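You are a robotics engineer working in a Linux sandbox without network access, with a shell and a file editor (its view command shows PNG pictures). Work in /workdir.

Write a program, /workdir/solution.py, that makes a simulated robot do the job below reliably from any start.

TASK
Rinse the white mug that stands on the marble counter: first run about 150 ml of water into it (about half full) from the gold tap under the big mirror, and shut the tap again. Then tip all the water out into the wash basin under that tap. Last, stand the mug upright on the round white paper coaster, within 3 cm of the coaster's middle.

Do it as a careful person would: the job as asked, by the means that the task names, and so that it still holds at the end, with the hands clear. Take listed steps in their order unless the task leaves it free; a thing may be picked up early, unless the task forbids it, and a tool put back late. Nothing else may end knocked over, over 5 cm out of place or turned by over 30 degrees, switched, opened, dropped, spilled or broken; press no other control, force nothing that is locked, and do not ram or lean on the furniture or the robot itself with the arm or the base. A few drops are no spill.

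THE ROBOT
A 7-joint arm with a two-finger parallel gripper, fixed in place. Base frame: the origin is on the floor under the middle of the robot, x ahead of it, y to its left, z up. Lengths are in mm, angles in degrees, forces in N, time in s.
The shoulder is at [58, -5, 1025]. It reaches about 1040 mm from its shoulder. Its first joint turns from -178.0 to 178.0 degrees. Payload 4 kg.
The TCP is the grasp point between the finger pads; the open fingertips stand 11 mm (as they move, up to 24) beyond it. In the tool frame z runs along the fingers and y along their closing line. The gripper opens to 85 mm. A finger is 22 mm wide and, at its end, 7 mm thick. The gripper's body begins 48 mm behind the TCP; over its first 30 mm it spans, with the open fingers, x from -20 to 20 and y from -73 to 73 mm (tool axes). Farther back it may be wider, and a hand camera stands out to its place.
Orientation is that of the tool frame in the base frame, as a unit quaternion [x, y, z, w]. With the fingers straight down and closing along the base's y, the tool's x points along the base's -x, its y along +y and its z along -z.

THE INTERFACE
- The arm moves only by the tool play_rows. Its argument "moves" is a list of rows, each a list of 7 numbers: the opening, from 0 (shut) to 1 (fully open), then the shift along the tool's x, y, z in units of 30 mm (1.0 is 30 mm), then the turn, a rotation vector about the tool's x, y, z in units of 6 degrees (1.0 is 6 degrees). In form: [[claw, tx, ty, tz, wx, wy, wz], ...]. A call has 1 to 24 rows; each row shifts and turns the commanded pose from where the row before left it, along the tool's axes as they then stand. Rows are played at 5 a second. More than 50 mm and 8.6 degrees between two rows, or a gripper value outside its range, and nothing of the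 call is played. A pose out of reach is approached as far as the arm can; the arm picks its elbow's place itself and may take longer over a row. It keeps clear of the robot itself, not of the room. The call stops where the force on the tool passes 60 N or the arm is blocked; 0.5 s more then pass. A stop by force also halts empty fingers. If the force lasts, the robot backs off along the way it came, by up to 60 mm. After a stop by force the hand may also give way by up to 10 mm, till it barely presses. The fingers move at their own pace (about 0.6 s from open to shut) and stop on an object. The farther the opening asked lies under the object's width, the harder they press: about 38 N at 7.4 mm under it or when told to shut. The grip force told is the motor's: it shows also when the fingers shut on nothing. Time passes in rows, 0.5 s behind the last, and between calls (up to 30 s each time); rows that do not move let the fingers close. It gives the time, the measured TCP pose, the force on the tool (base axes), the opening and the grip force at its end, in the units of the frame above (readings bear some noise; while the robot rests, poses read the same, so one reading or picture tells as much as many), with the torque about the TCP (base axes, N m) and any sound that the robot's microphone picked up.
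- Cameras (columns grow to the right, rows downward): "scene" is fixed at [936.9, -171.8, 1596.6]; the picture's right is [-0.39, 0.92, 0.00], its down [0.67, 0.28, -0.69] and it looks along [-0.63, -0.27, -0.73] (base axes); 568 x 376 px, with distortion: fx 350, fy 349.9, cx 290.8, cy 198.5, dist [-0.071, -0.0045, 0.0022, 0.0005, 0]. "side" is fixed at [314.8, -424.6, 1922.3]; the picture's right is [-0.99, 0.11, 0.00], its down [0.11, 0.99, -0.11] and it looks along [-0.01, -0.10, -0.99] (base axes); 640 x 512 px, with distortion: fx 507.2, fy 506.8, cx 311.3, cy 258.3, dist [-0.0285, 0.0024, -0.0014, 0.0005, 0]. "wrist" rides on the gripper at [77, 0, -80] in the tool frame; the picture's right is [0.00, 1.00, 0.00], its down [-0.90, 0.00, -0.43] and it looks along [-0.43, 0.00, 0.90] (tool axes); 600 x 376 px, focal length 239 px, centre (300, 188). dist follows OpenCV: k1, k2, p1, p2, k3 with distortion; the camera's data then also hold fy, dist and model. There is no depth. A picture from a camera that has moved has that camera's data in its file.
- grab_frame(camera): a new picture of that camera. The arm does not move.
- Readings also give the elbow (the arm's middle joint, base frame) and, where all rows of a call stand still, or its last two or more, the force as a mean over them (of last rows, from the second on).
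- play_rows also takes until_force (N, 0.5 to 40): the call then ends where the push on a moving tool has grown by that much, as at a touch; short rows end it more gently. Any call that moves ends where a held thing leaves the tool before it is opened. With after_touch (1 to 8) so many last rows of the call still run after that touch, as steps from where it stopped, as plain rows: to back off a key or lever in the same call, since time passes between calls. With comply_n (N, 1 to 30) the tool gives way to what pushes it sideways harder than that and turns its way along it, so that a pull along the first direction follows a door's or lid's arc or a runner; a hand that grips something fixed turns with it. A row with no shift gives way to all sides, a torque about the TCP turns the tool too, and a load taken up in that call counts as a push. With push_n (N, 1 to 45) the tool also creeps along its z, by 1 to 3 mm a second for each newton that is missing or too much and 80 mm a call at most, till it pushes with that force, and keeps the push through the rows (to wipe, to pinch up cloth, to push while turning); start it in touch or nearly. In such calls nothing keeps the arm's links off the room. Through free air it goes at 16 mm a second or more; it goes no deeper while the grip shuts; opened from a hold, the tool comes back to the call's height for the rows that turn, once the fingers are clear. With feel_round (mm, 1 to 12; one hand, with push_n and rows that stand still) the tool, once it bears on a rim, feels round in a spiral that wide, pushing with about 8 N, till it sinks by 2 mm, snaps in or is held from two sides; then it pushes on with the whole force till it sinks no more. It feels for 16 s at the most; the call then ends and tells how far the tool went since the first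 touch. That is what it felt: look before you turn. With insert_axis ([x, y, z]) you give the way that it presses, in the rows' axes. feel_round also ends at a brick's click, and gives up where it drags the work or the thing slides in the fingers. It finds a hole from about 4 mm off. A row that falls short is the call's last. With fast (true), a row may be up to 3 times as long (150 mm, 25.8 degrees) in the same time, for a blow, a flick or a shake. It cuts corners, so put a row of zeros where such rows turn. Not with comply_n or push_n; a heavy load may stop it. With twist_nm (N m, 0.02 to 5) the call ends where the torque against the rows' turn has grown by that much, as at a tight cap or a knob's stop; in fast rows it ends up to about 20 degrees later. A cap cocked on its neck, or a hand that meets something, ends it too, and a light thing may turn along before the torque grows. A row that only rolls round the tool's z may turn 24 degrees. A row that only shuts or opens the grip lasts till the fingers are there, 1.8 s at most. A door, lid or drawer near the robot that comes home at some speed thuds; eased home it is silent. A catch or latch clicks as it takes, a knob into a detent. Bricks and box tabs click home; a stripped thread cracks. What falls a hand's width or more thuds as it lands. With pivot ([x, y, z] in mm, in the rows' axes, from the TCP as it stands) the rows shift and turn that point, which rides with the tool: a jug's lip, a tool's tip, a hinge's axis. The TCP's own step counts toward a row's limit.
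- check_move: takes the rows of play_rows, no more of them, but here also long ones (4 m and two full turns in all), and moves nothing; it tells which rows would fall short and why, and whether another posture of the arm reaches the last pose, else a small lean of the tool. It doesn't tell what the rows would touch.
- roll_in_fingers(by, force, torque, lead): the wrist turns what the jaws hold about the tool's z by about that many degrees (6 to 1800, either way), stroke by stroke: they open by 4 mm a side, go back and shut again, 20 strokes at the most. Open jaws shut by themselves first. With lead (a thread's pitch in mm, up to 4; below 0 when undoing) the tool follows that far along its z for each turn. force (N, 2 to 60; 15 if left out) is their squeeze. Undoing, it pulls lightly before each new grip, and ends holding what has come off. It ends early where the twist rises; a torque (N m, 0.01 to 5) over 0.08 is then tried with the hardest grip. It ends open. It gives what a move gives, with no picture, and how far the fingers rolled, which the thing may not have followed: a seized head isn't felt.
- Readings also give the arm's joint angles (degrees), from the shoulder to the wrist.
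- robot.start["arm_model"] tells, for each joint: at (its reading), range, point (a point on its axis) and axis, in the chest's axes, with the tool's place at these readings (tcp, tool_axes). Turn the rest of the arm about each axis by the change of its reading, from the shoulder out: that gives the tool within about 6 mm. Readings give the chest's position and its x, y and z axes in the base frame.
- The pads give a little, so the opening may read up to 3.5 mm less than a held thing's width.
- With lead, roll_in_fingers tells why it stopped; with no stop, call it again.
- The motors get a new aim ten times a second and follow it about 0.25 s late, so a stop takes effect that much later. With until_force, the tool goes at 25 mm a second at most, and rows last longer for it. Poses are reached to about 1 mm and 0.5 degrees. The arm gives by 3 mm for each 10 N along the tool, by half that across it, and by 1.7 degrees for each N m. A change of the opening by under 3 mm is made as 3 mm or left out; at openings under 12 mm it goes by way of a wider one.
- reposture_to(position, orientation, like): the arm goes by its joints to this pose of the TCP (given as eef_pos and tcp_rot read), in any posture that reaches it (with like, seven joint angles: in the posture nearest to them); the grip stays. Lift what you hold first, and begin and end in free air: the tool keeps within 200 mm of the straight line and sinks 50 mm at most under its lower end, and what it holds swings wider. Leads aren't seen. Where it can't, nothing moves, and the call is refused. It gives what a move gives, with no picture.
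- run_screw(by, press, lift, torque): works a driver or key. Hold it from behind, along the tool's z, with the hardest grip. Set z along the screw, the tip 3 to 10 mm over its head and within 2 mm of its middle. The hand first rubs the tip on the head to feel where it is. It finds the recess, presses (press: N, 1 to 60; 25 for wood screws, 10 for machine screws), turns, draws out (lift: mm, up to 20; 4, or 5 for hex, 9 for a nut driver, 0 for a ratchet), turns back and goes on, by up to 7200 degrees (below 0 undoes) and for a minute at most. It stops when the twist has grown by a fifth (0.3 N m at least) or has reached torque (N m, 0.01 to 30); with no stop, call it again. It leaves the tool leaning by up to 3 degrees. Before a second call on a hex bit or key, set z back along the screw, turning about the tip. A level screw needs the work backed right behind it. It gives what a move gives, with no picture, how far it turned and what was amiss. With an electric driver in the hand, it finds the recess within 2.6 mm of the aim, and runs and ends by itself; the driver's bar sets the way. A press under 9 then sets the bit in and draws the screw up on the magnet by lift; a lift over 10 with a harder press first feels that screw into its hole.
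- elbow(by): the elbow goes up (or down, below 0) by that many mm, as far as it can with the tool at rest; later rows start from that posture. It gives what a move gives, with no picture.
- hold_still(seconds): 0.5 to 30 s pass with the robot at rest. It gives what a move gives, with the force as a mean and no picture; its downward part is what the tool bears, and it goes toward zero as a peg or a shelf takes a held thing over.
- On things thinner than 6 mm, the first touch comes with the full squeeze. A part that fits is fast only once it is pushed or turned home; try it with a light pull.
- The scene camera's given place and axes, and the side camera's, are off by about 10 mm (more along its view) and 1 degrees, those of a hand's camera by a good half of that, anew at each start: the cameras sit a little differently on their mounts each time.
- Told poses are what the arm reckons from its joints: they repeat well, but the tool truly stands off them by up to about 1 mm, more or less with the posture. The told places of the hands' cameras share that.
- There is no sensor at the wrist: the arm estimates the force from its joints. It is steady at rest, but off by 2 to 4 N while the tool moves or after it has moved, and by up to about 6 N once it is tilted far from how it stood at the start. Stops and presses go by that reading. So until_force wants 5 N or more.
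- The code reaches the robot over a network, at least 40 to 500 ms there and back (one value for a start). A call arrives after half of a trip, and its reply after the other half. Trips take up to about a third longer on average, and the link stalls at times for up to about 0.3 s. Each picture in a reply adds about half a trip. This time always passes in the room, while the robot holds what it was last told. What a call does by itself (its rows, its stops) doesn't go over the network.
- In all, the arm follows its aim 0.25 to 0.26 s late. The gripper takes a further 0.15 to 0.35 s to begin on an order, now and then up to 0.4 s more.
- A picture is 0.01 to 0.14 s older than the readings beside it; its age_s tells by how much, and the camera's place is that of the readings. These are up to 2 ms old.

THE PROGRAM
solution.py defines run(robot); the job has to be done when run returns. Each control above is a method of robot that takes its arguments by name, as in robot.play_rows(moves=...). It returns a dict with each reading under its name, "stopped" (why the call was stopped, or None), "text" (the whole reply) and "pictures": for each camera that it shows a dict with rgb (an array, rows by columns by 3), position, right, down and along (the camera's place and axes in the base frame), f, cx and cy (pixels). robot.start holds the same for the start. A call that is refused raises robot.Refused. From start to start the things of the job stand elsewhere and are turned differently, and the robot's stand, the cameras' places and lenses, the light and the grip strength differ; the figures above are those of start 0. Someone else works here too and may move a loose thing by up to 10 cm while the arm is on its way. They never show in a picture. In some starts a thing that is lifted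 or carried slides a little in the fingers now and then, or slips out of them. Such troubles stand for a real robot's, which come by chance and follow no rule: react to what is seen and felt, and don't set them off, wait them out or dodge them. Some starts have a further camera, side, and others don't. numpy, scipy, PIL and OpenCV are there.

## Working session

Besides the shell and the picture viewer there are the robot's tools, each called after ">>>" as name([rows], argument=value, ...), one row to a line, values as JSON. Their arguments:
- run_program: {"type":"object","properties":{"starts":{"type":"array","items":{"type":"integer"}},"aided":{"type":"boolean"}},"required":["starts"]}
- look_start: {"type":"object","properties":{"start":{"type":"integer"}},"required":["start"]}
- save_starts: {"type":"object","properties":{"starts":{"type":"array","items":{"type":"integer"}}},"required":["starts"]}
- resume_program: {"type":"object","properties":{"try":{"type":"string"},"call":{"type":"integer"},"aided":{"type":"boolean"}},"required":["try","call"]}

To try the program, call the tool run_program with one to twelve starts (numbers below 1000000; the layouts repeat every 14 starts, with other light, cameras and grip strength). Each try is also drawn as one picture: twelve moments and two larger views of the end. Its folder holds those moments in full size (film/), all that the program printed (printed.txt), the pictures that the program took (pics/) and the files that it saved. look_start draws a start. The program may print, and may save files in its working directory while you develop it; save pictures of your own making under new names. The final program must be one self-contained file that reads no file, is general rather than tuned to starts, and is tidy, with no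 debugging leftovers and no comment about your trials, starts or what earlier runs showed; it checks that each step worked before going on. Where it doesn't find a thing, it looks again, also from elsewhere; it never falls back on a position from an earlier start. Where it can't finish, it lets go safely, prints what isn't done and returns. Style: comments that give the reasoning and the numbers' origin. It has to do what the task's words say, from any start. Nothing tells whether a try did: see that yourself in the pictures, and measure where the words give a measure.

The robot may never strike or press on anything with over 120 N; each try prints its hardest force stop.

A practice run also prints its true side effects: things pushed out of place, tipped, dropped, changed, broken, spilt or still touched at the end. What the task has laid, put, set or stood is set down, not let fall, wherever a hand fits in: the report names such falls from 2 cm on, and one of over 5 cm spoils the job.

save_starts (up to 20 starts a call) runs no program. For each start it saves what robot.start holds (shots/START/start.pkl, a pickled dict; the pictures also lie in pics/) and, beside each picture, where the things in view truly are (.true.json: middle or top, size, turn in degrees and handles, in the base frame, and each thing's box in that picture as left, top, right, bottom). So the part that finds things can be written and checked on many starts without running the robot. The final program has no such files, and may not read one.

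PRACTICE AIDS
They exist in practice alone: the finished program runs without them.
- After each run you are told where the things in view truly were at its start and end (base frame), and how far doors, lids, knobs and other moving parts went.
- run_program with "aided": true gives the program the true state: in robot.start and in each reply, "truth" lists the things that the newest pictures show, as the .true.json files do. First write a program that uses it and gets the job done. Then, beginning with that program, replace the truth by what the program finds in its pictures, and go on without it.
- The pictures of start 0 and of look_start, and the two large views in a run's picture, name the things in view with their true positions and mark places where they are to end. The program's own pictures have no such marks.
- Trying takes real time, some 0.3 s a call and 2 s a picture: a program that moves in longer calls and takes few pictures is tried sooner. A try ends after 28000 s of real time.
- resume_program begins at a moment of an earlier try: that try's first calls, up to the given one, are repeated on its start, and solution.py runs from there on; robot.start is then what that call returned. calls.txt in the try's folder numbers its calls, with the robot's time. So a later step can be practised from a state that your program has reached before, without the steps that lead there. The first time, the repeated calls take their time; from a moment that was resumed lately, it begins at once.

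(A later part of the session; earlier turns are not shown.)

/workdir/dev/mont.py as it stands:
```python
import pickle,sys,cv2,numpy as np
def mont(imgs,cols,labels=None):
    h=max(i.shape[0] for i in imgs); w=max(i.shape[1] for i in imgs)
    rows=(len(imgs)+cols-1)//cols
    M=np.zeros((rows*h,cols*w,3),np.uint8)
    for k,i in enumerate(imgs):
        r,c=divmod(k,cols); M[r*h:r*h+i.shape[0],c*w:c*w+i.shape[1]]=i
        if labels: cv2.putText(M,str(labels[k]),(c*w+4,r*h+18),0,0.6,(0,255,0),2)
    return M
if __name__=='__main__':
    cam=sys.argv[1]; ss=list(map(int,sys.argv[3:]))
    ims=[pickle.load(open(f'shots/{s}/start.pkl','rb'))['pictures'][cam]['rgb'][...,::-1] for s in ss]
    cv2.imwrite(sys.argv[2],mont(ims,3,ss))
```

```bash
cd /workdir && cat dev/p7_job.py dev/z_debug.py
```

```text
# ---------------------------------------------------------------- the job

# The fingers dip by 45 degrees: they take the mug by its sides, the handle
# passes under the palm, and the camera looks straight into the mug. The rim is
# 24 mm above the TCP and 3 mm beyond it, which leaves 5 mm to the palm.
DIP = 45.0
RIM_IN_HAND = hand_pose(np.zeros(3), 0, DIP).inner([3.0, 0.0, 24.0])
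# Pointing along the counter and a little toward the mirror, the hand fits
# lengthwise into the basin and passes in front of the spout.
ALONG = 160.0
TRAVEL = 1100.0  # the TCP's height for swings: 50 mm of sinking still clear the spout
CARRY = 25.0     # a carried mug's foot over the counter, so that a fall is harmless
PARK = np.array([-55.0, -120.0, FLOOR + MUG_HEIGHT])  # the rim, with the foot clear of drain and stream

# Corners of the open hand (tool frame): fingertips, knuckles, body and camera.
HAND_CORNERS = np.vstack([lattice([-11, 11], [-50, 50], [12]), lattice([-20, 20], [-73, 73], [-48, -78]),
                          lattice([-50], [-30, 30], [-130, -220]), lattice([60, 95], [-45, 45], [-80])])

BASIN_VIEW = hand_pose((0, -200, 1150), 90, 60)
KNOB_VIEW = hand_pose((130, -60, 1080), 90, 50)
STREAM_VIEW = hand_pose((120, -70, 980), 140, 35)
# The first two of these cover the counter between them; the others see behind things.
COUNTER_VIEWS = [hand_pose(p, azimuth, 52) for p, azimuth in (
    ((-130, -170, TRAVEL), 155), ((-380, -170, TRAVEL), 155),
    ((-520, -300, TRAVEL), 125), ((-330, -330, TRAVEL), 110))]
BASIN_VIEWS = [hand_pose((110, -140, TRAVEL), ALONG, 55), BASIN_VIEW]


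def clearance(points):
    """The least distance of some points from the solids; negative inside one."""
    outside = np.maximum(SOLIDS[:, 0::2] - points[:, None], points[:, None] - SOLIDS[:, 1::2])
    return (np.linalg.norm(np.maximum(outside, 0), axis=2) + np.minimum(outside.max(2), 0)).min()


def square(centre, half):
    return (centre[0] - half, centre[0] + half, centre[1] - half, centre[1] + half)


def hand_for(rim, azimuth, dip=DIP, roll=0.0, held=RIM_IN_HAND):
    """The hand's pose that has the held mug's rim at a place."""
    hand = hand_pose(rim, azimuth, dip, roll)
    return hand.shifted(-hand.R @ held)


class Job:
    def __init__(self, robot):
        self.robot, self.arm = robot, Arm(robot)
        self.rim = None      # where the standing mug was last seen
        self.handle = None   # its handle's azimuth; in the hand, from the fingers' azimuth
        self.held = None     # the rim in the tool frame, while the mug is in the hand
        self.coaster = None
        self.knob = 0.0      # how far the knob is turned
        self.tap_open = False
        self.water = 0.0     # ml in the mug

    # ------------------------------------------------------------ looking round

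    def rise(self):
        """Straight up to the height for swings, from under the spout by way of its front."""
        arm, pose = self.arm, self.arm.pose
        if pose.p[2] < TRAVEL - 25:
            if abs(pose.p[0] - STREAM[0]) < 170 and pose.p[1] > -110:
                pose = Pose([pose.p[0], -110, max(pose.p[2], 800)], pose.R)
                arm.go(pose)
            arm.go(Pose([*pose.p[:2], TRAVEL], pose.R))

    def view_from(self, pose):
        self.rise()
        self.arm.swing(pose)
        return self.arm.look()

    def find_room(self):
        """Find the washstand in the first pictures, then fit it from close by."""
        arm = self.arm
        scores = [basin_scores(View(picture, arm.measured() if name == 'wrist' else None))
                  for name, picture in self.robot.start['pictures'].items()]
        lookout = np.array([*arm.pose.p[:2], 1190.0])
        arm.go(Pose(lookout, arm.pose.R))
        for aside in (0, 60, -60, None):
            room, lead = rough_room(scores)
            if lead > 1.0 or aside is None:  # one fitting more than any rival has
                arm.room = room
                arm.swing(BASIN_VIEW)
                views = [arm.picture()]
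                scores.append(basin_scores(views[0]))
                room, mount, share = fit_room(views, rough_room(scores[-1:])[0], UNMOVED)
                if share > 0.55:  # a true fit matches about 0.8, the rest being hidden or glaring
                    break
            if aside is None:
                raise Trouble('the basin was not found')
            # Turning on the spot is safe wherever the furniture is.
            arm.room = UNMOVED
            arm.swing(hand_pose(lookout, azimuth_of(lookout) + aside, 50))
            scores.append(basin_scores(arm.picture()))
        arm.room, arm.mount = room, mount
        for pose in (*COUNTER_VIEWS[:2], KNOB_VIEW):
            arm.swing(pose)
            views.append(arm.picture())
        arm.room, arm.mount, share = fit_room(views, room, mount)
        if share < 0.55:
            raise Trouble('the pictures of the washstand do not agree')
        for view in views:
            rim = find_mug(arm.look(view), COUNTER_AREA, COUNTER)
            self.rim = self.rim if rim is None else rim
        if self.rim is None:
            self.search_mug()

    def search_mug(self):
        """Look for the mug from one place after another, first where it was last."""
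        places = [(pose, COUNTER_AREA, COUNTER) for pose in COUNTER_VIEWS]
        in_basin = [(pose, BASIN_AREA, FLOOR) for pose in BASIN_VIEWS]
        near_basin = self.arm.pose.p[0] > OPENING[0] and self.tap_open or self.water > 0
        self.rim = self.handle = None
        for pose, area, ground in in_basin + places if near_basin else places + in_basin:
            self.rim = find_mug(self.view_from(pose), area, ground)
            if self.rim is not None:
                return
        raise Trouble('no upright mug was found')

    def search_coaster(self):
        for pose in COUNTER_VIEWS:
            self.coaster = self.spot_coaster(self.view_from(pose), COUNTER_AREA)
            if self.coaster is not None:
                return
        raise Trouble('the coaster was not found')

    def spot_coaster(self, view, area):
        """Find the coaster, with the mug, which is round and grey too, left out."""
        if self.held is not None:
            parts = mug_outline(self.mug_in_hand(view.tool), self.handle)
        else:
            parts = mug_outline(Pose(self.rim, np.eye(3)), self.handle or 0)
        for part in parts:
            view.hide(part)
        return find_coaster(view, area)

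    # ------------------------------------------------------------ taking and setting down

    def mug_in_hand(self, hand, rim=None):
        """The frame of the held mug: origin in the rim's middle, z along its axis."""
        return hand @ Pose(self.held if rim is None else rim, hand_pose(np.zeros(3), 0, DIP).R.T)

    def best_azimuth(self, rim, choices):
        """The way for the fingers to point at a mug there: clear of the solids,
        with the elbow neither stretched nor folded, and otherwise nearest to ALONG."""
        def cost(azimuth):
            hand = hand_for(rim, azimuth)
            gap = min(clearance(pose.outer(HAND_CORNERS)) for pose in (hand, hand.back(60), hand.back(120)))
            elbow = posture(self.arm.room @ hand, True)[3]
            return 8 * max(15 - gap, 0) + 3 * max(40 - elbow, elbow - 132, 0) + abs(wrap(azimuth - ALONG))
        return min(choices, key=cost)

    def grip_azimuth(self):
        """The handle has to lie under the palm or beyond the mug, not under a finger."""
        if self.handle is None:
            return self.best_azimuth(self.rim, np.arange(90, 220, 5.0))
        return self.best_azimuth(self.rim, self.handle + np.r_[155:206:5, -40:41:5])

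    def see_mug(self):
        """Look at the standing mug again. Returns the view and how far the mug has moved."""
        view = self.arm.look()
        rim = find_mug(view, square(self.rim, 130), self.rim[2] - MUG_HEIGHT)
        if rim is None:
            self.rim = None
            raise Trouble('the mug is not where it was')
        moved, self.rim = np.linalg.norm(rim - self.rim), rim
        return view, moved

    def hover(self, azimuth):
        """From here the camera sees the mug and its handle from above."""
        return hand_for(self.rim, azimuth).back(120).shifted(80 * UP)

    def take(self):
        """Pick the mug up, unless it is in the hand already."""
        arm = self.arm
        if self.held is not None:
            return
        if self.rim is None:
            self.search_mug()
        arm.claw = 1.0
        azimuth = self.grip_azimuth()
        hover = self.hover(azimuth)
        if not arm.is_at(hover, 160, 40) or arm.reading['joint angles'][5] > 0:
            self.rise()
            # In this posture the wrist has the room to roll the mug over later.
            arm.swing(Pose([*hover.p[:2], TRAVEL], hover.R), wrist_up=True)
        for aside in (0, 0, -35, 25):
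            arm.go(self.hover(azimuth + aside))
            view, moved = self.see_mug()
            handle = find_handle(view, self.rim)
            if handle is not None or moved > 15:
                self.handle = handle
            if self.handle is not None and moved < 15:
                break
        else:
            raise Trouble("the mug's handle was not found")

        # Someone may move the mug while the hand comes. At both of these distances the
        # fingertips are still above the rim, and it has to stand still from look to look.
        azimuth, distance = self.grip_azimuth(), 110
        for _ in range(8):
            arm.go(hand_for(self.rim, azimuth).back(distance))
            view, moved = self.see_mug()
            if moved > 15:
                raise Trouble('the mug was moved')
            if moved < 2.5 and distance == 70:
                break
            distance = 70 if moved < 4 else 110
        else:
            raise Trouble('the mug does not stand still')

        hand = hand_for(self.rim, azimuth)
        missing = arm.feel(hand, 8)
        rim = find_held_rim(arm.look(), self.mug_in_hand(arm.pose, RIM_IN_HAND))
        if missing < 5 and rim is not None and np.linalg.norm(rim - self.rim) < 7:
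            arm.grip(0.0)
            if abs(arm.width - MUG_WIDTH) < 3.5:  # the pads give by up to that much
                self.held, self.handle = arm.pose.inner(self.rim), wrap(self.handle - azimuth)
                self.carry(arm.pose.shifted(CARRY * UP), step=12)
                return
        arm.grip(1.0)
        arm.go(arm.pose.back(110), step=25)
        raise Trouble('the mug did not come between the fingers')

    def carry(self, *poses, step=30, turn=6):
        """Move with the mug, gently enough for the water, and notice if it is lost."""
        try:
            self.arm.go(*poses, step=step, turn=turn)
        finally:
            self.check_held()

    def check_held(self):
        if self.arm.width < MUG_WIDTH / 2:
            self.rim = self.held = self.handle = None
            raise Trouble('the mug slipped out of the fingers')

    def see_held(self):
        """Measure where the mug now sits in the fingers; returns the view."""
        view = self.arm.look()
        rim = find_held_rim(view, self.mug_in_hand(view.tool))
        if rim is not None:
            self.held = view.tool.inner(rim)
        return view

    def holding(self, rim, azimuth=ALONG, dip=DIP, roll=0.0):
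        return hand_for(rim, azimuth, dip, roll, self.held)

    def set_down(self, rim, azimuth):
        """Lower the mug until it is felt to stand, let go and draw back."""
        arm = self.arm
        self.carry(self.holding(rim + 10 * UP, azimuth), step=20)
        # The force reading is only good for 5 N, so a touch counts only at the right height.
        for force in (6, 6, 10):
            if arm.feel(self.holding(rim - 6 * UP, azimuth), force) < 9:
                break
        self.check_held()
        self.rim = np.array([*arm.pose.outer(self.held)[:2], rim[2]])
        self.held, self.handle = None, self.handle + azimuth
        arm.grip(1.0)
        arm.go(arm.pose.back(110), step=25)

    def way_to(self, rim):
        """The rim's stops on the way from where it is to a place on the counter or in the
        basin: low over the counter, down at the basin's end and along its front."""
        here = self.arm.pose.outer(self.held)
        edge, low = np.array([-190, -140, COUNTER + MUG_HEIGHT + CARRY]), np.array([-110, -140, 820.0])
        over_counter, to_counter = here[0] < edge[0] - 10, rim[0] < edge[0] - 10
        way = []
        if min(here[0], rim[0]) < -600:
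            # The drinking glasses stand at that end of the counter, 88 mm high.
            top = COUNTER + MUG_HEIGHT + 105
            way = [[*here[:2], top], [-480, here[1], top]] if here[0] < rim[0] else []
        if over_counter and not to_counter:
            way += [edge, low]
        elif to_counter and not over_counter:
            way += [[*here[:2], max(here[2], low[2])], edge]
        if not to_counter and max(here[0], rim[0]) > STREAM[0] + 40:
            way.append([max(here[0], rim[0]), low[1], low[2]])  # round the stream and the spout
        return [self.holding(np.array(stop, float)) for stop in way]

    def park(self):
        self.carry(*self.way_to(PARK), self.holding(PARK + CARRY * UP))
        self.see_held()
        self.set_down(PARK, ALONG)

    def bring(self, rim):
        """Carry the mug to a place over the basin. If it has slid toward the
        fingertips on the way, stand it down and take it afresh."""
        for _ in range(3):
            self.take()
            self.carry(*self.way_to(rim), self.holding(rim))
            view = self.see_held()
            if np.linalg.norm(self.held - RIM_IN_HAND) < 11 and self.arm.width > MUG_WIDTH - 3.5:
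                return view
            self.park()
        raise Trouble('the mug keeps sliding in the fingers')

    # ------------------------------------------------------------ the tap

    def turn_knob(self, angle, twist):
        """Turn the knob to an angle, or until the twist shows its stop, and
        tell whether water then runs."""
        arm = self.arm

        def on_knob(turned):
            return hand_pose(KNOB, 90 + turned, 50).back(3)

        self.rise()
        arm.claw = 0.8  # 68 mm: enough for the knob, and clear of the spout's foot
        arm.swing(hand_pose(KNOB_VIEW.p, 90 + self.knob, 50))
        arm.go(on_knob(self.knob).back(150), on_knob(self.knob).back(45))
        if arm.feel(on_knob(self.knob), 10) < 6:
            arm.grip(0.4)
            if 45 < arm.width < 58:
                self.tap_open = True
                arm.play([on_knob(angle)], 10, 3, twist_nm=twist)
                self.knob = max(wrap(azimuth_of(arm.pose.R[:, 2]) - 90), 0.0)
        arm.grip(0.8)
        arm.go(arm.pose.back(150))
        arm.claw = 1.0
        arm.go(STREAM_VIEW)
        first = arm.look()
        arm.rest(0.5)
        return stream_flicker(first, arm.look()) > 1.6

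    def open_tap(self):
        # 20 degrees give about 14 ml/s: ten seconds for the mug, so that the
        # link's delays cost only a few ml.
        if self.knob < 10:
            self.turn_knob(20, 1.0)
        if self.knob < 10:
            raise Trouble('the knob did not turn')

    def shut_tap(self):
        if self.held is not None:
            self.park()
        # Aim 5 degrees past the stop: the arm and the pads give before the twist is felt.
        if self.tap_open and (self.turn_knob(-5, 0.6) or self.knob > 3):
            raise Trouble('the tap still runs')
        self.tap_open = False

    # ------------------------------------------------------------ water in, water out

    def fill(self):
        """Hold the mug in the stream until it has about the ml asked for."""
        if self.held is None:
            self.open_tap()
        beside = STREAM - 90 * heading(ALONG) + 822 * UP
        for _ in range(4):
            view = self.bring(beside)
            self.water = find_water(view, view.tool.outer(self.held)) or self.water
            if abs(self.water - WATER) < 22:
                return
            if self.water > WATER:
                self.tip_out()
            else:
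                self.water += self.catch_water(beside, WATER - self.water)
        raise Trouble('the mug did not get the right amount of water')

    def catch_water(self, beside, wanted):
        """Tilt the mug back, so that the camera over it stays dry, and move it into
        the stream. The weight's growth tells the flow. Returns the ml caught."""
        arm = self.arm
        outside, inside = (self.holding(rim, dip=22) for rim in (beside, beside + 78 * heading(ALONG)))
        self.carry(outside)
        self.carry(inside)
        # Water enters for this long on the way in and out: 54 mm at 130 mm/s twice
        # over, and half a second that passes behind the last row.
        began = arm.reading['t'] - 1.3
        times, weights, flow = [], [], 14.0
        while True:
            left = wanted / flow - (arm.reading['t'] - began)
            if left < 0.8:
                break
            arm.rest(np.clip(left - 0.6, 0.5, 1.0))
            self.check_held()
            times.append(arm.reading['t'])
            weights.append(-arm.reading['mean force'][2] / 9.81e-3)
            if len(times) >= 3:
                rate = np.median(np.diff(weights) / np.diff(times))
                if rate < 3:
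                    self.carry(outside, self.holding(beside))
                    self.park()
                    self.knob = 0.0
                    raise Trouble('no water comes')
                flow = rate
        caught = flow * (arm.reading['t'] - began)
        self.carry(outside, self.holding(beside))
        return caught

    def tip_out(self):
        """Roll the hand over the middle of the basin until the mug leans by 113 degrees.

        Rolling first and lowering the wrist later lets the water run over the rim
        ahead of the finger, and keeps the camera above it.
        """
        spot = np.array([-60.0, -130.0, 850.0])
        for _ in range(3):
            self.bring(spot)
            poses = [hand_pose(self.arm.pose.p, ALONG, dip, roll)
                     for dip, roll in ((DIP, 0), (43, 60), (35, 105), (25, 132), (18, 155))]
            self.carry(poses[1], turn=7)
            self.carry(*poses[2:], turn=4)
            self.arm.rest(2.5)  # for the last drops
            self.carry(*poses[-2::-1], turn=8)
            view = self.see_held()
            self.water = find_water(view, view.tool.outer(self.held))
            if self.water == 0:
                return
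        raise Trouble('water is left in the mug')

    # ------------------------------------------------------------ the coaster

    def note_coaster(self):
        """Find the coaster while the hand is free and the mug is off the counter."""
        if self.coaster is None:
            self.search_coaster()

    def place(self):
        """Stand the mug on the coaster and see that it is there."""
        arm = self.arm
        if self.coaster is None:
            if self.held is not None:
                self.park()
            self.search_coaster()
        self.take()
        # The mug hides the counter for 100 mm ahead, so the last look is from 150 mm.
        distance = 200
        for _ in range(6):
            rim = self.coaster + (MUG_HEIGHT + CARRY) * UP
            azimuth = self.best_azimuth(rim - CARRY * UP, np.arange(120, 200, 5.0))
            ahead = rim - distance * heading(azimuth)
            ahead[1] = max(ahead[1], FRONT_Y + 45)  # never carry it out over the floor
            self.carry(*self.way_to(ahead), self.holding(ahead, azimuth))
            seen = self.spot_coaster(self.see_held(), square(self.coaster, 130))
            if seen is None:
                self.coaster = None
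                raise Trouble('the coaster is not where it was')
            moved, self.coaster = np.linalg.norm(seen - self.coaster), seen
            if moved < 7 and distance == 150:
                break
            distance = 150 if moved < 15 else 200
        rim = self.coaster + MUG_HEIGHT * UP
        self.carry(self.holding(rim + CARRY * UP, azimuth))
        self.see_held()
        self.set_down(rim, azimuth)

        # From a slant, the coaster's near half shows around the mug's foot.
        arm.go(hand_for(self.rim - 170 * heading(azimuth) + 75 * UP, azimuth))
        view, _ = self.see_mug()
        self.coaster = self.spot_coaster(view, square(self.rim, 130))
        if self.coaster is None:
            self.search_coaster()
        if np.linalg.norm((self.coaster - self.rim)[:2]) > 12:
            raise Trouble('the mug is not in the middle of the coaster')
        self.rise()

    # ------------------------------------------------------------ when things go wrong

    def attempt(self, step, goes=5):
        for go in range(goes):
            try:
                return step()
            except Trouble as trouble:
                if go == goes - 1:
                    raise
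                print(f'Trying again, as {trouble}.')

    def leave_safe(self):
        """Stand the mug down, shut the tap and lift the hand, as far as each still works."""
        for step in (self.shut_tap, self.rise):
            try:
                self.attempt(step, 2)
            except (Trouble, self.robot.Refused) as trouble:
                print(f'Could not leave things safe: {trouble}.')


def run(robot):
    job = Job(robot)
    steps = [('find the washstand and the mug', job.find_room), ('fill the mug', job.fill),
             ('shut the tap', job.shut_tap), ('find the coaster', job.note_coaster),
             ('tip the water out', job.tip_out), ('stand the mug on the coaster', job.place)]
    for number, (_, step) in enumerate(steps):
        try:
            job.attempt(step)
        except (Trouble, robot.Refused) as trouble:
            print(f'Stopping, as {trouble}. Not done: ' + ', '.join(name for name, _ in steps[number:]) + '.')
            job.leave_safe()
            return
    print('The mug is rinsed and stands on the coaster.')


# ======== development only ========
import pickle as _pk, traceback as _tb
_LOG=[]; _JOB=[None]; _T=[0]
def _fmt(v):
    if isinstance(v,Pose): return '%s az%.0f'%(v.p.round(1),azimuth_of(v.R[:,2] if abs(v.R[2,2])<.999 else v.R[:,0]))
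    if isinstance(v,tuple): return ' '.join(_fmt(x) for x in v)
    if isinstance(v,np.ndarray): return str(v.round(1))
    if isinstance(v,(float,np.floating)): return '%.2f'%v
    return '' if isinstance(v,View) else str(v)
_F=open('trace.txt','w')
def _p(*a): print('%.1f'%_T[0],*a,file=_F,flush=True)
def _wrap(name):
    f=globals()[name]
    def g(*a,**k):
        r=f(*a,**k); _p('  ',name,'#%d'%(len(_LOG)-1),_fmt(r)); return r
    globals()[name]=g
for _n in ('rough_room','fit_room','find_mug','find_handle','find_coaster','find_held_rim','find_water','stream_flicker'): _wrap(_n)
def _wrapm(name):
    f=getattr(Job,name)
    def g(self,*a,**k):
        _p('>',name,_fmt(a))
        try: r=f(self,*a,**k)
        except Trouble as e: _p('!',name,e); raise
        if name in('see_held','take'): _p('   held-nominal (f,s,u)',(hand_pose(np.zeros(3),0,DIP).R@(self.held-RIM_IN_HAND)).round(1),'w',self.arm.width)
        if name in('catch_water','turn_knob'): _p('<',name,_fmt(r),'knob %.1f'%self.knob); print(name,_fmt(r),'knob %.1f'%self.knob)
        if name=='fill': print('water %.0f'%self.water)
        return r
    setattr(Job,name,g)
for _n in ('find_room','search_mug','search_coaster','take','set_down','park','turn_knob','fill','catch_water','tip_out','place','see_held'): _wrapm(_n)
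class _R:
    def __init__(s,r): s.r=r; s.start=r.start; s.Refused=r.Refused; s.last=r.start
    def __getattr__(s,n):
        def g(**k):
            try: r=getattr(s.r,n)(**k)
            except s.r.Refused as e: _p('REFUSED',n,e); raise
            _T[0]=r.get('t',_T[0]); A=_JOB[0].arm; room=A.room
            if n=='grab_frame':
                _LOG.append(dict(pic=r['pictures'][k['camera']],tag=str(len(_LOG)),cam=k['camera'],p=A.measured().p,R=A.measured().R,truth=r.get('truth'),t=_T[0]))
                for o in r.get('truth') or []:
                    if o['name']=='mug':
                        a=o['yaw']-azimuth_of(room.R[:,0]); _p('   TRUE #%d mug'%(len(_LOG)-1),(room.inner(o['centre'])-19*heading(a)+47.5*UP).round(1),'h%.0f tilt'%wrap(a),o['tilt'])
                    if o['name']=='paper coaster': _p('   TRUE coaster',room.inner(o['centre']).round(1))
                    if o['name']=='basin tap knob': _p('   TRUE knob',o['now'])
            else:
                P=room.inverse()@Pose(r['eef_pos'],Rotation.from_quat(r['tcp_rot']).as_matrix())
                _p(n[:5],len(k.get('moves',[])),_fmt(P),'F',r.get('mean force') or r['wrist_force'],'w',r['gripper_width'],r['finger_force'],'q',[round(x) for x in r['joint angles']],r['stopped'] or '',r.get('sound') or r.get('sounds') or '')
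                if r['stopped'] and 'asked' not in r['stopped']: _p('TEXT',r['text'])
            return r
        return g
_init=Job.__init__
def _i(self,robot): _JOB[0]=self; _init(self,robot)
Job.__init__=_i
_run=run
def run(robot):
    try: _run(_R(robot))
    except Exception: _tb.print_exc()
    A=_JOB[0].arm
    _pk.dump(_LOG,open('log.pkl','wb')); _pk.dump((A.room.p,A.room.R,A.mount.p,A.mount.R),open('fit.pkl','wb')); print('t',_T[0])
```

```bash
cd /workdir && cat dev/p3_room.py dev/p4_fit.py; cat dev/show.py dev/t_rim.py dev/lib.py
```

```text
# ---------------------------------------------------------------- finding the basin

CELL = 6.0
GRID_X = np.arange(-1320.0, 1020.0, CELL)
GRID_Y = np.arange(0.0, 1080.0, CELL)
YAWS = np.arange(0.0, 360.0, 2.0)
# The robot stands before the counter with the basin in reach: these origins.
STANDS = (slice(*np.searchsorted(GRID_Y, [440, 860])), slice(*np.searchsorted(GRID_X, [-700, 600])))


def slide(grid, dx, dy):
    """The grid's values dx, dy mm away from each cell."""
    return np.roll(grid, (-int(round(dy / CELL)), -int(round(dx / CELL))), (0, 1))


def patch_mean(grid, x0, x1, y0, y1):
    """For each cell as the room's origin: the mean over that patch of the room."""
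    size = (int((x1 - x0) / CELL) // 2 * 2 + 1, int((y1 - y0) / CELL) // 2 * 2 + 1)
    return slide(cv2.blur(grid, size), (x0 + x1) / 2, (y0 + y1) / 2)


def evidence(contrast, full, slack=0):
    """A contrast as a vote from 0 to 1, allowed to lie `slack` cells off.
    What is out of sight gets a weak vote: it is neither found nor missing."""
    vote = np.nan_to_num(np.clip(contrast / full, 0, 1), nan=0.25)
    return cv2.dilate(vote, np.ones((2 * slack + 1,) * 2, np.uint8))


def basin_scores(view):
    """How well the fixed fittings match a picture, for each yaw and origin.

    The second basin and the mirror image have the same shape, but neither has
    both the counter's front edge before it and the dark joint on its right.
    """
    axis = np.arange(-1800.0, 1800.0, CELL / 2)
    layers = [(view.light, COUNTER), (view.light, FLOOR),
              (view.warmth, KNOB[2]), (view.warmth, SPOUT_TOP - 15)]
    plans = np.dstack([cv2.GaussianBlur(view.plan(image, z, axis, axis), (3, 3), 0) for image, z in layers])
    left, right, near, far = OPENING
    scores = []
    for yaw in YAWS:
        R = turn_z(yaw)[:2, :2]
        warp = np.column_stack([2 * R, (R @ [GRID_X[0], GRID_Y[0]] - axis[0]) / (CELL / 2)])
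        top, floor, brass, gold = cv2.split(cv2.warpAffine(
            plans, warp, (len(GRID_X), len(GRID_Y)),
            flags=cv2.INTER_LINEAR | cv2.WARP_INVERSE_MAP, borderValue=[np.nan] * 4))
        across_x = np.abs(slide(top, 6, 0) - slide(top, -6, 0))
        across_y = np.abs(slide(top, 0, 6) - slide(top, 0, -6))
        sides = evidence(across_x - 2 * across_y, 0.08, 1)
        ends = evidence(across_y - 2 * across_x, 0.08, 1)
        busy = evidence(np.hypot(across_x, across_y) - 0.04, 0.1)
        front = evidence(slide(top, 0, 12) - slide(top, 0, -12), 0.7)
        joint = evidence(np.minimum(slide(top, 12, 0), slide(top, -12, 0)) - top, 0.15, 1)
        around = [slide(floor, *step) for step in ((42, 0), (-42, 0), (0, 42), (0, -42))]
        drain = evidence(np.min(around, 0) - cv2.GaussianBlur(floor, (3, 3), 2), 0.6, 2)
        spout = evidence(gold - np.maximum(slide(gold, 72, 0), slide(gold, -72, 0)), 0.25, 1)
        knob = evidence(brass - np.maximum(slide(brass, 54, 0), slide(brass, 0, -90)), 0.25, 1)
        box = evidence(brass - slide(brass, 0, -260), 0.4)
        score = (2 * patch_mean(front, -550, JOINT_X, FRONT_Y, FRONT_Y)
                 + patch_mean(joint, JOINT_X, JOINT_X, -350, 100)
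                 + 0.5 * sum(patch_mean(sides, x, x, near, far) for x in (left, right))
                 + 0.5 * sum(patch_mean(ends, left, right, y, y) for y in (near, far))
                 + slide(drain, *DRAIN[:2])
                 + patch_mean(spout, 10, 10, 20, 150)
                 + 0.5 * slide(knob, *KNOB[:2])
                 + patch_mean(box, -620, -360, 70, 200) - patch_mean(box, -280, 330, -60, 40)
                 - patch_mean(busy, -300, 330, -345, -285)
                 - patch_mean(busy, left + 40, right - 40, near + 40, -80))
        scores.append(score[STANDS])
    return np.array(scores)


def rough_room(scores):
    """The best room frame from the scores of one or more pictures, and its lead
    over the best frame that is clearly another one."""
    # Cameras disagree by up to 3 cm and 2 degrees, so each may vote for its neighbours.
    total = sum(maximum_filter(s, (3, 9, 9), mode=('wrap', 'nearest', 'nearest')) + 0.5 * s
                for s in scores)
    k, j, i = np.unravel_index(np.argmax(total), total.shape)
    R = turn_z(YAWS[k])
    origin = R @ [GRID_X[STANDS[1]][i], GRID_Y[STANDS[0]][j], 0.0]
    rivals = total.copy()
    rivals[np.abs(wrap(YAWS - YAWS[k])) <= 8, max(j - 15, 0):j + 16, max(i - 20, 0):i + 21] = -np.inf
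    return Pose(origin, R), (total[k, j, i] - rivals.max()) / 1.5


# ---------------------------------------------------------------- fitting the room

def fittings(eye):
    """The fixed edges that a camera at this place sees well: (name, points, kind).

    A wall of the basin counts only where the camera looks at its face.
    """
    left, right, near, far = OPENING
    edges = [('front', line((-700, FRONT_Y, COUNTER), (340, FRONT_Y, COUNTER), 60), 'step'),
             ('joint', line((JOINT_X, -350, COUNTER), (JOINT_X, 80, COUNTER), 25), 'line'),
             ('drain', ring(DRAIN, DRAIN_RADIUS, 24), 'step')]
    walls = [(eye[0] > left + 100, (left, near + 15), (left, far - 15)),
             (eye[0] < right - 100, (right, far - 15), (right, near + 15)),
             (eye[1] < far - 100, (left + 15, far), (right - 15, far))]
    for facing, a, b in walls:
        if facing:
            edges.append(('wall', line((*a, COUNTER), (*b, COUNTER), 25), 'step'))
            edges.append(('seam', line((*a, SEAM), (*b, SEAM), 25), 'line'))
    return edges


# Lower and front edges of the open finger pads (tool frame), dark on their right.
PAD_EDGES = [line((-11, -43.3, -2), (-11, -43.3, -18), 10), line((-11, 43.3, -18), (-11, 43.3, -2), 10),
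             line((11, -48, 8.4), (11, -44.3, 8.4), 5), line((11, 44.3, 8.4), (11, 48, 8.4), 5)]


def fit_room(views, room, mount):
    """Fit the room's place and the wrist camera's true seat to wrist pictures.

    The camera is told to about 6 mm and 0.7 degrees only, too little for a mug
    that leaves 3.5 mm beside each finger. The fingers in the picture tie it to
    the hand, and the fittings from several sides settle the rest.
    Returns the room, the mount and the share of the edge points that match.
    """
    def unpack(x):
        return Pose(room.p + [x[0], x[1], 0], room.R @ turn_z(x[2])), Pose(x[3:6], turn_by(x[6:]))

    curves = [(view, *edge) for view in views for edge in fittings(room.inner(view.camera.p))]
    curves += [(view, 'pad', view.tool.outer(points), 'step') for view in views[:2] for points in PAD_EDGES]

    def drawn(x):
        place, seat = unpack(x)
        return [view.project(points if name == 'pad' else place.outer(points), view.camera @ seat)
                for view, name, points, _ in curves]

    def misfit(x, found, normals, weights, scale):
        errors = ((np.vstack(drawn(x)) - found) * normals).sum(1) * weights
        # Wrong edges count for little (Cauchy's loss); the limits of belief count in full.
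        errors = scale * np.sign(errors) * np.sqrt(np.log1p((errors / scale) ** 2))
        return np.concatenate([errors, x[:3] / [50, 50, 5], x[3:6] / 6, x[6:] / 0.7])

    x = np.concatenate([np.zeros(3), mount.p, Rotation.from_matrix(mount.R).as_rotvec(degrees=True)])
    for reach in (20, 10, 5, 3, 2.5):
        found, normals, weights, in_sight = [], [], [], []
        for (view, name, _, kind), pixels in zip(curves, drawn(x)):
            across = left_normals(pixels)
            offset, contrast = view.edges(pixels, across, reach, kind, masked=name != 'pad')
            # A wall's top and its seam lie a few pixels apart: they join once the fit is close.
            weights.append((contrast > 0.04) * (reach <= 5 or name not in ('wall', 'seam')))
            found.append(pixels + offset[:, None] * across)
            normals.append(across)
            in_sight.append(np.isfinite(view.sample(view.light, pixels[None], name != 'pad')[0]))
        found, normals, weights = np.vstack(found), np.vstack(normals), np.concatenate(weights)
        fit = least_squares(misfit, x, args=(found, normals, weights, max(0.5, reach / 5)),
                            x_scale='jac', max_nfev=20)
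        x = fit.x
    matched = weights & (np.abs(fit.fun[:len(weights)]) < 0.65)
    return (*unpack(x), matched.sum() / max(np.concatenate(in_sight).sum(), 100))
import pickle,cv2,sys
sys.path.insert(0,'dev')
from mont import mont
ims=[];labs=[]
for a in sys.argv[2:]:
    run,tags=a.split(':')
    L=pickle.load(open(f'runs/{run}/log.pkl','rb'))
    for t in tags.split(','):
        if t.isdigit(): l=L[int(t)]
        else:
            name,_,k=t.partition('#'); l=[x for x in L if x['tag']==name][int(k or 0)]
        ims.append(l['pic']['rgb'][...,::-1]); labs.append(run[4:]+' '+t)
cv2.imwrite('view/a.png',mont(ims,int(sys.argv[1]),labs))
from lib import *
Fi=pickle.load(open('/workdir/dev/fits.pkl','rb'))
def load(r):
    """views in the room frame"""
    L=pickle.load(open(f'/workdir/runs/{r}/log.pkl','rb')); f=Fi[r]; out={}; room=Pose(f[0],f[1]); I=room.inverse()
    for l in L:
        if l['cam']!='wrist': continue
        v=View(l['pic'],I@Pose(l['p'],l['R'])); v.camera=I@v.camera@Pose(f[2],f[3]); v.rgb=l['pic']['rgb']; v.truth={o['name']:o for o in (l['truth'] or [])}
        v.mug=v.coaster=None; v.t=l['t']
        if 'mug' in v.truth:
            m=v.truth['mug']; a=m['yaw']-yaw_of(room); v.mug=room.inner(m['centre'])-19*heading(a)+[0,0,47.5]; v.handle=wrap(a); v.tilt=m['tilt']
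        if 'paper coaster' in v.truth: v.coaster=room.inner(v.truth['paper coaster']['centre'])
        k=l['tag']
        while k in out: k+="'"
        out[k]=v
    return room,out
import glob,pickle,json,sys,time
exec(''.join(open(f).read() for f in sorted(glob.glob('/workdir/dev/p[0-9]_*.py'))))
sys.path.insert(0,'/workdir/dev')
from mont import mont
def shot(s):
    d=pickle.load(open(f'/workdir/shots/{s}/start.pkl','rb')); T={}
    for f in glob.glob(f'/workdir/shots/{s}/pics/*.true.json'):
        for o in json.load(open(f))['things']: T[o['name']]=o
    return d,T
def true_room(s):
    b=shot(s%14)[1]['wash basin']; return Pose([*b['centre'][:2],0],turn_z(b['yaw']))
def yaw_of(P): return np.degrees(np.arctan2(P.R[1,0],P.R[0,0]))
```

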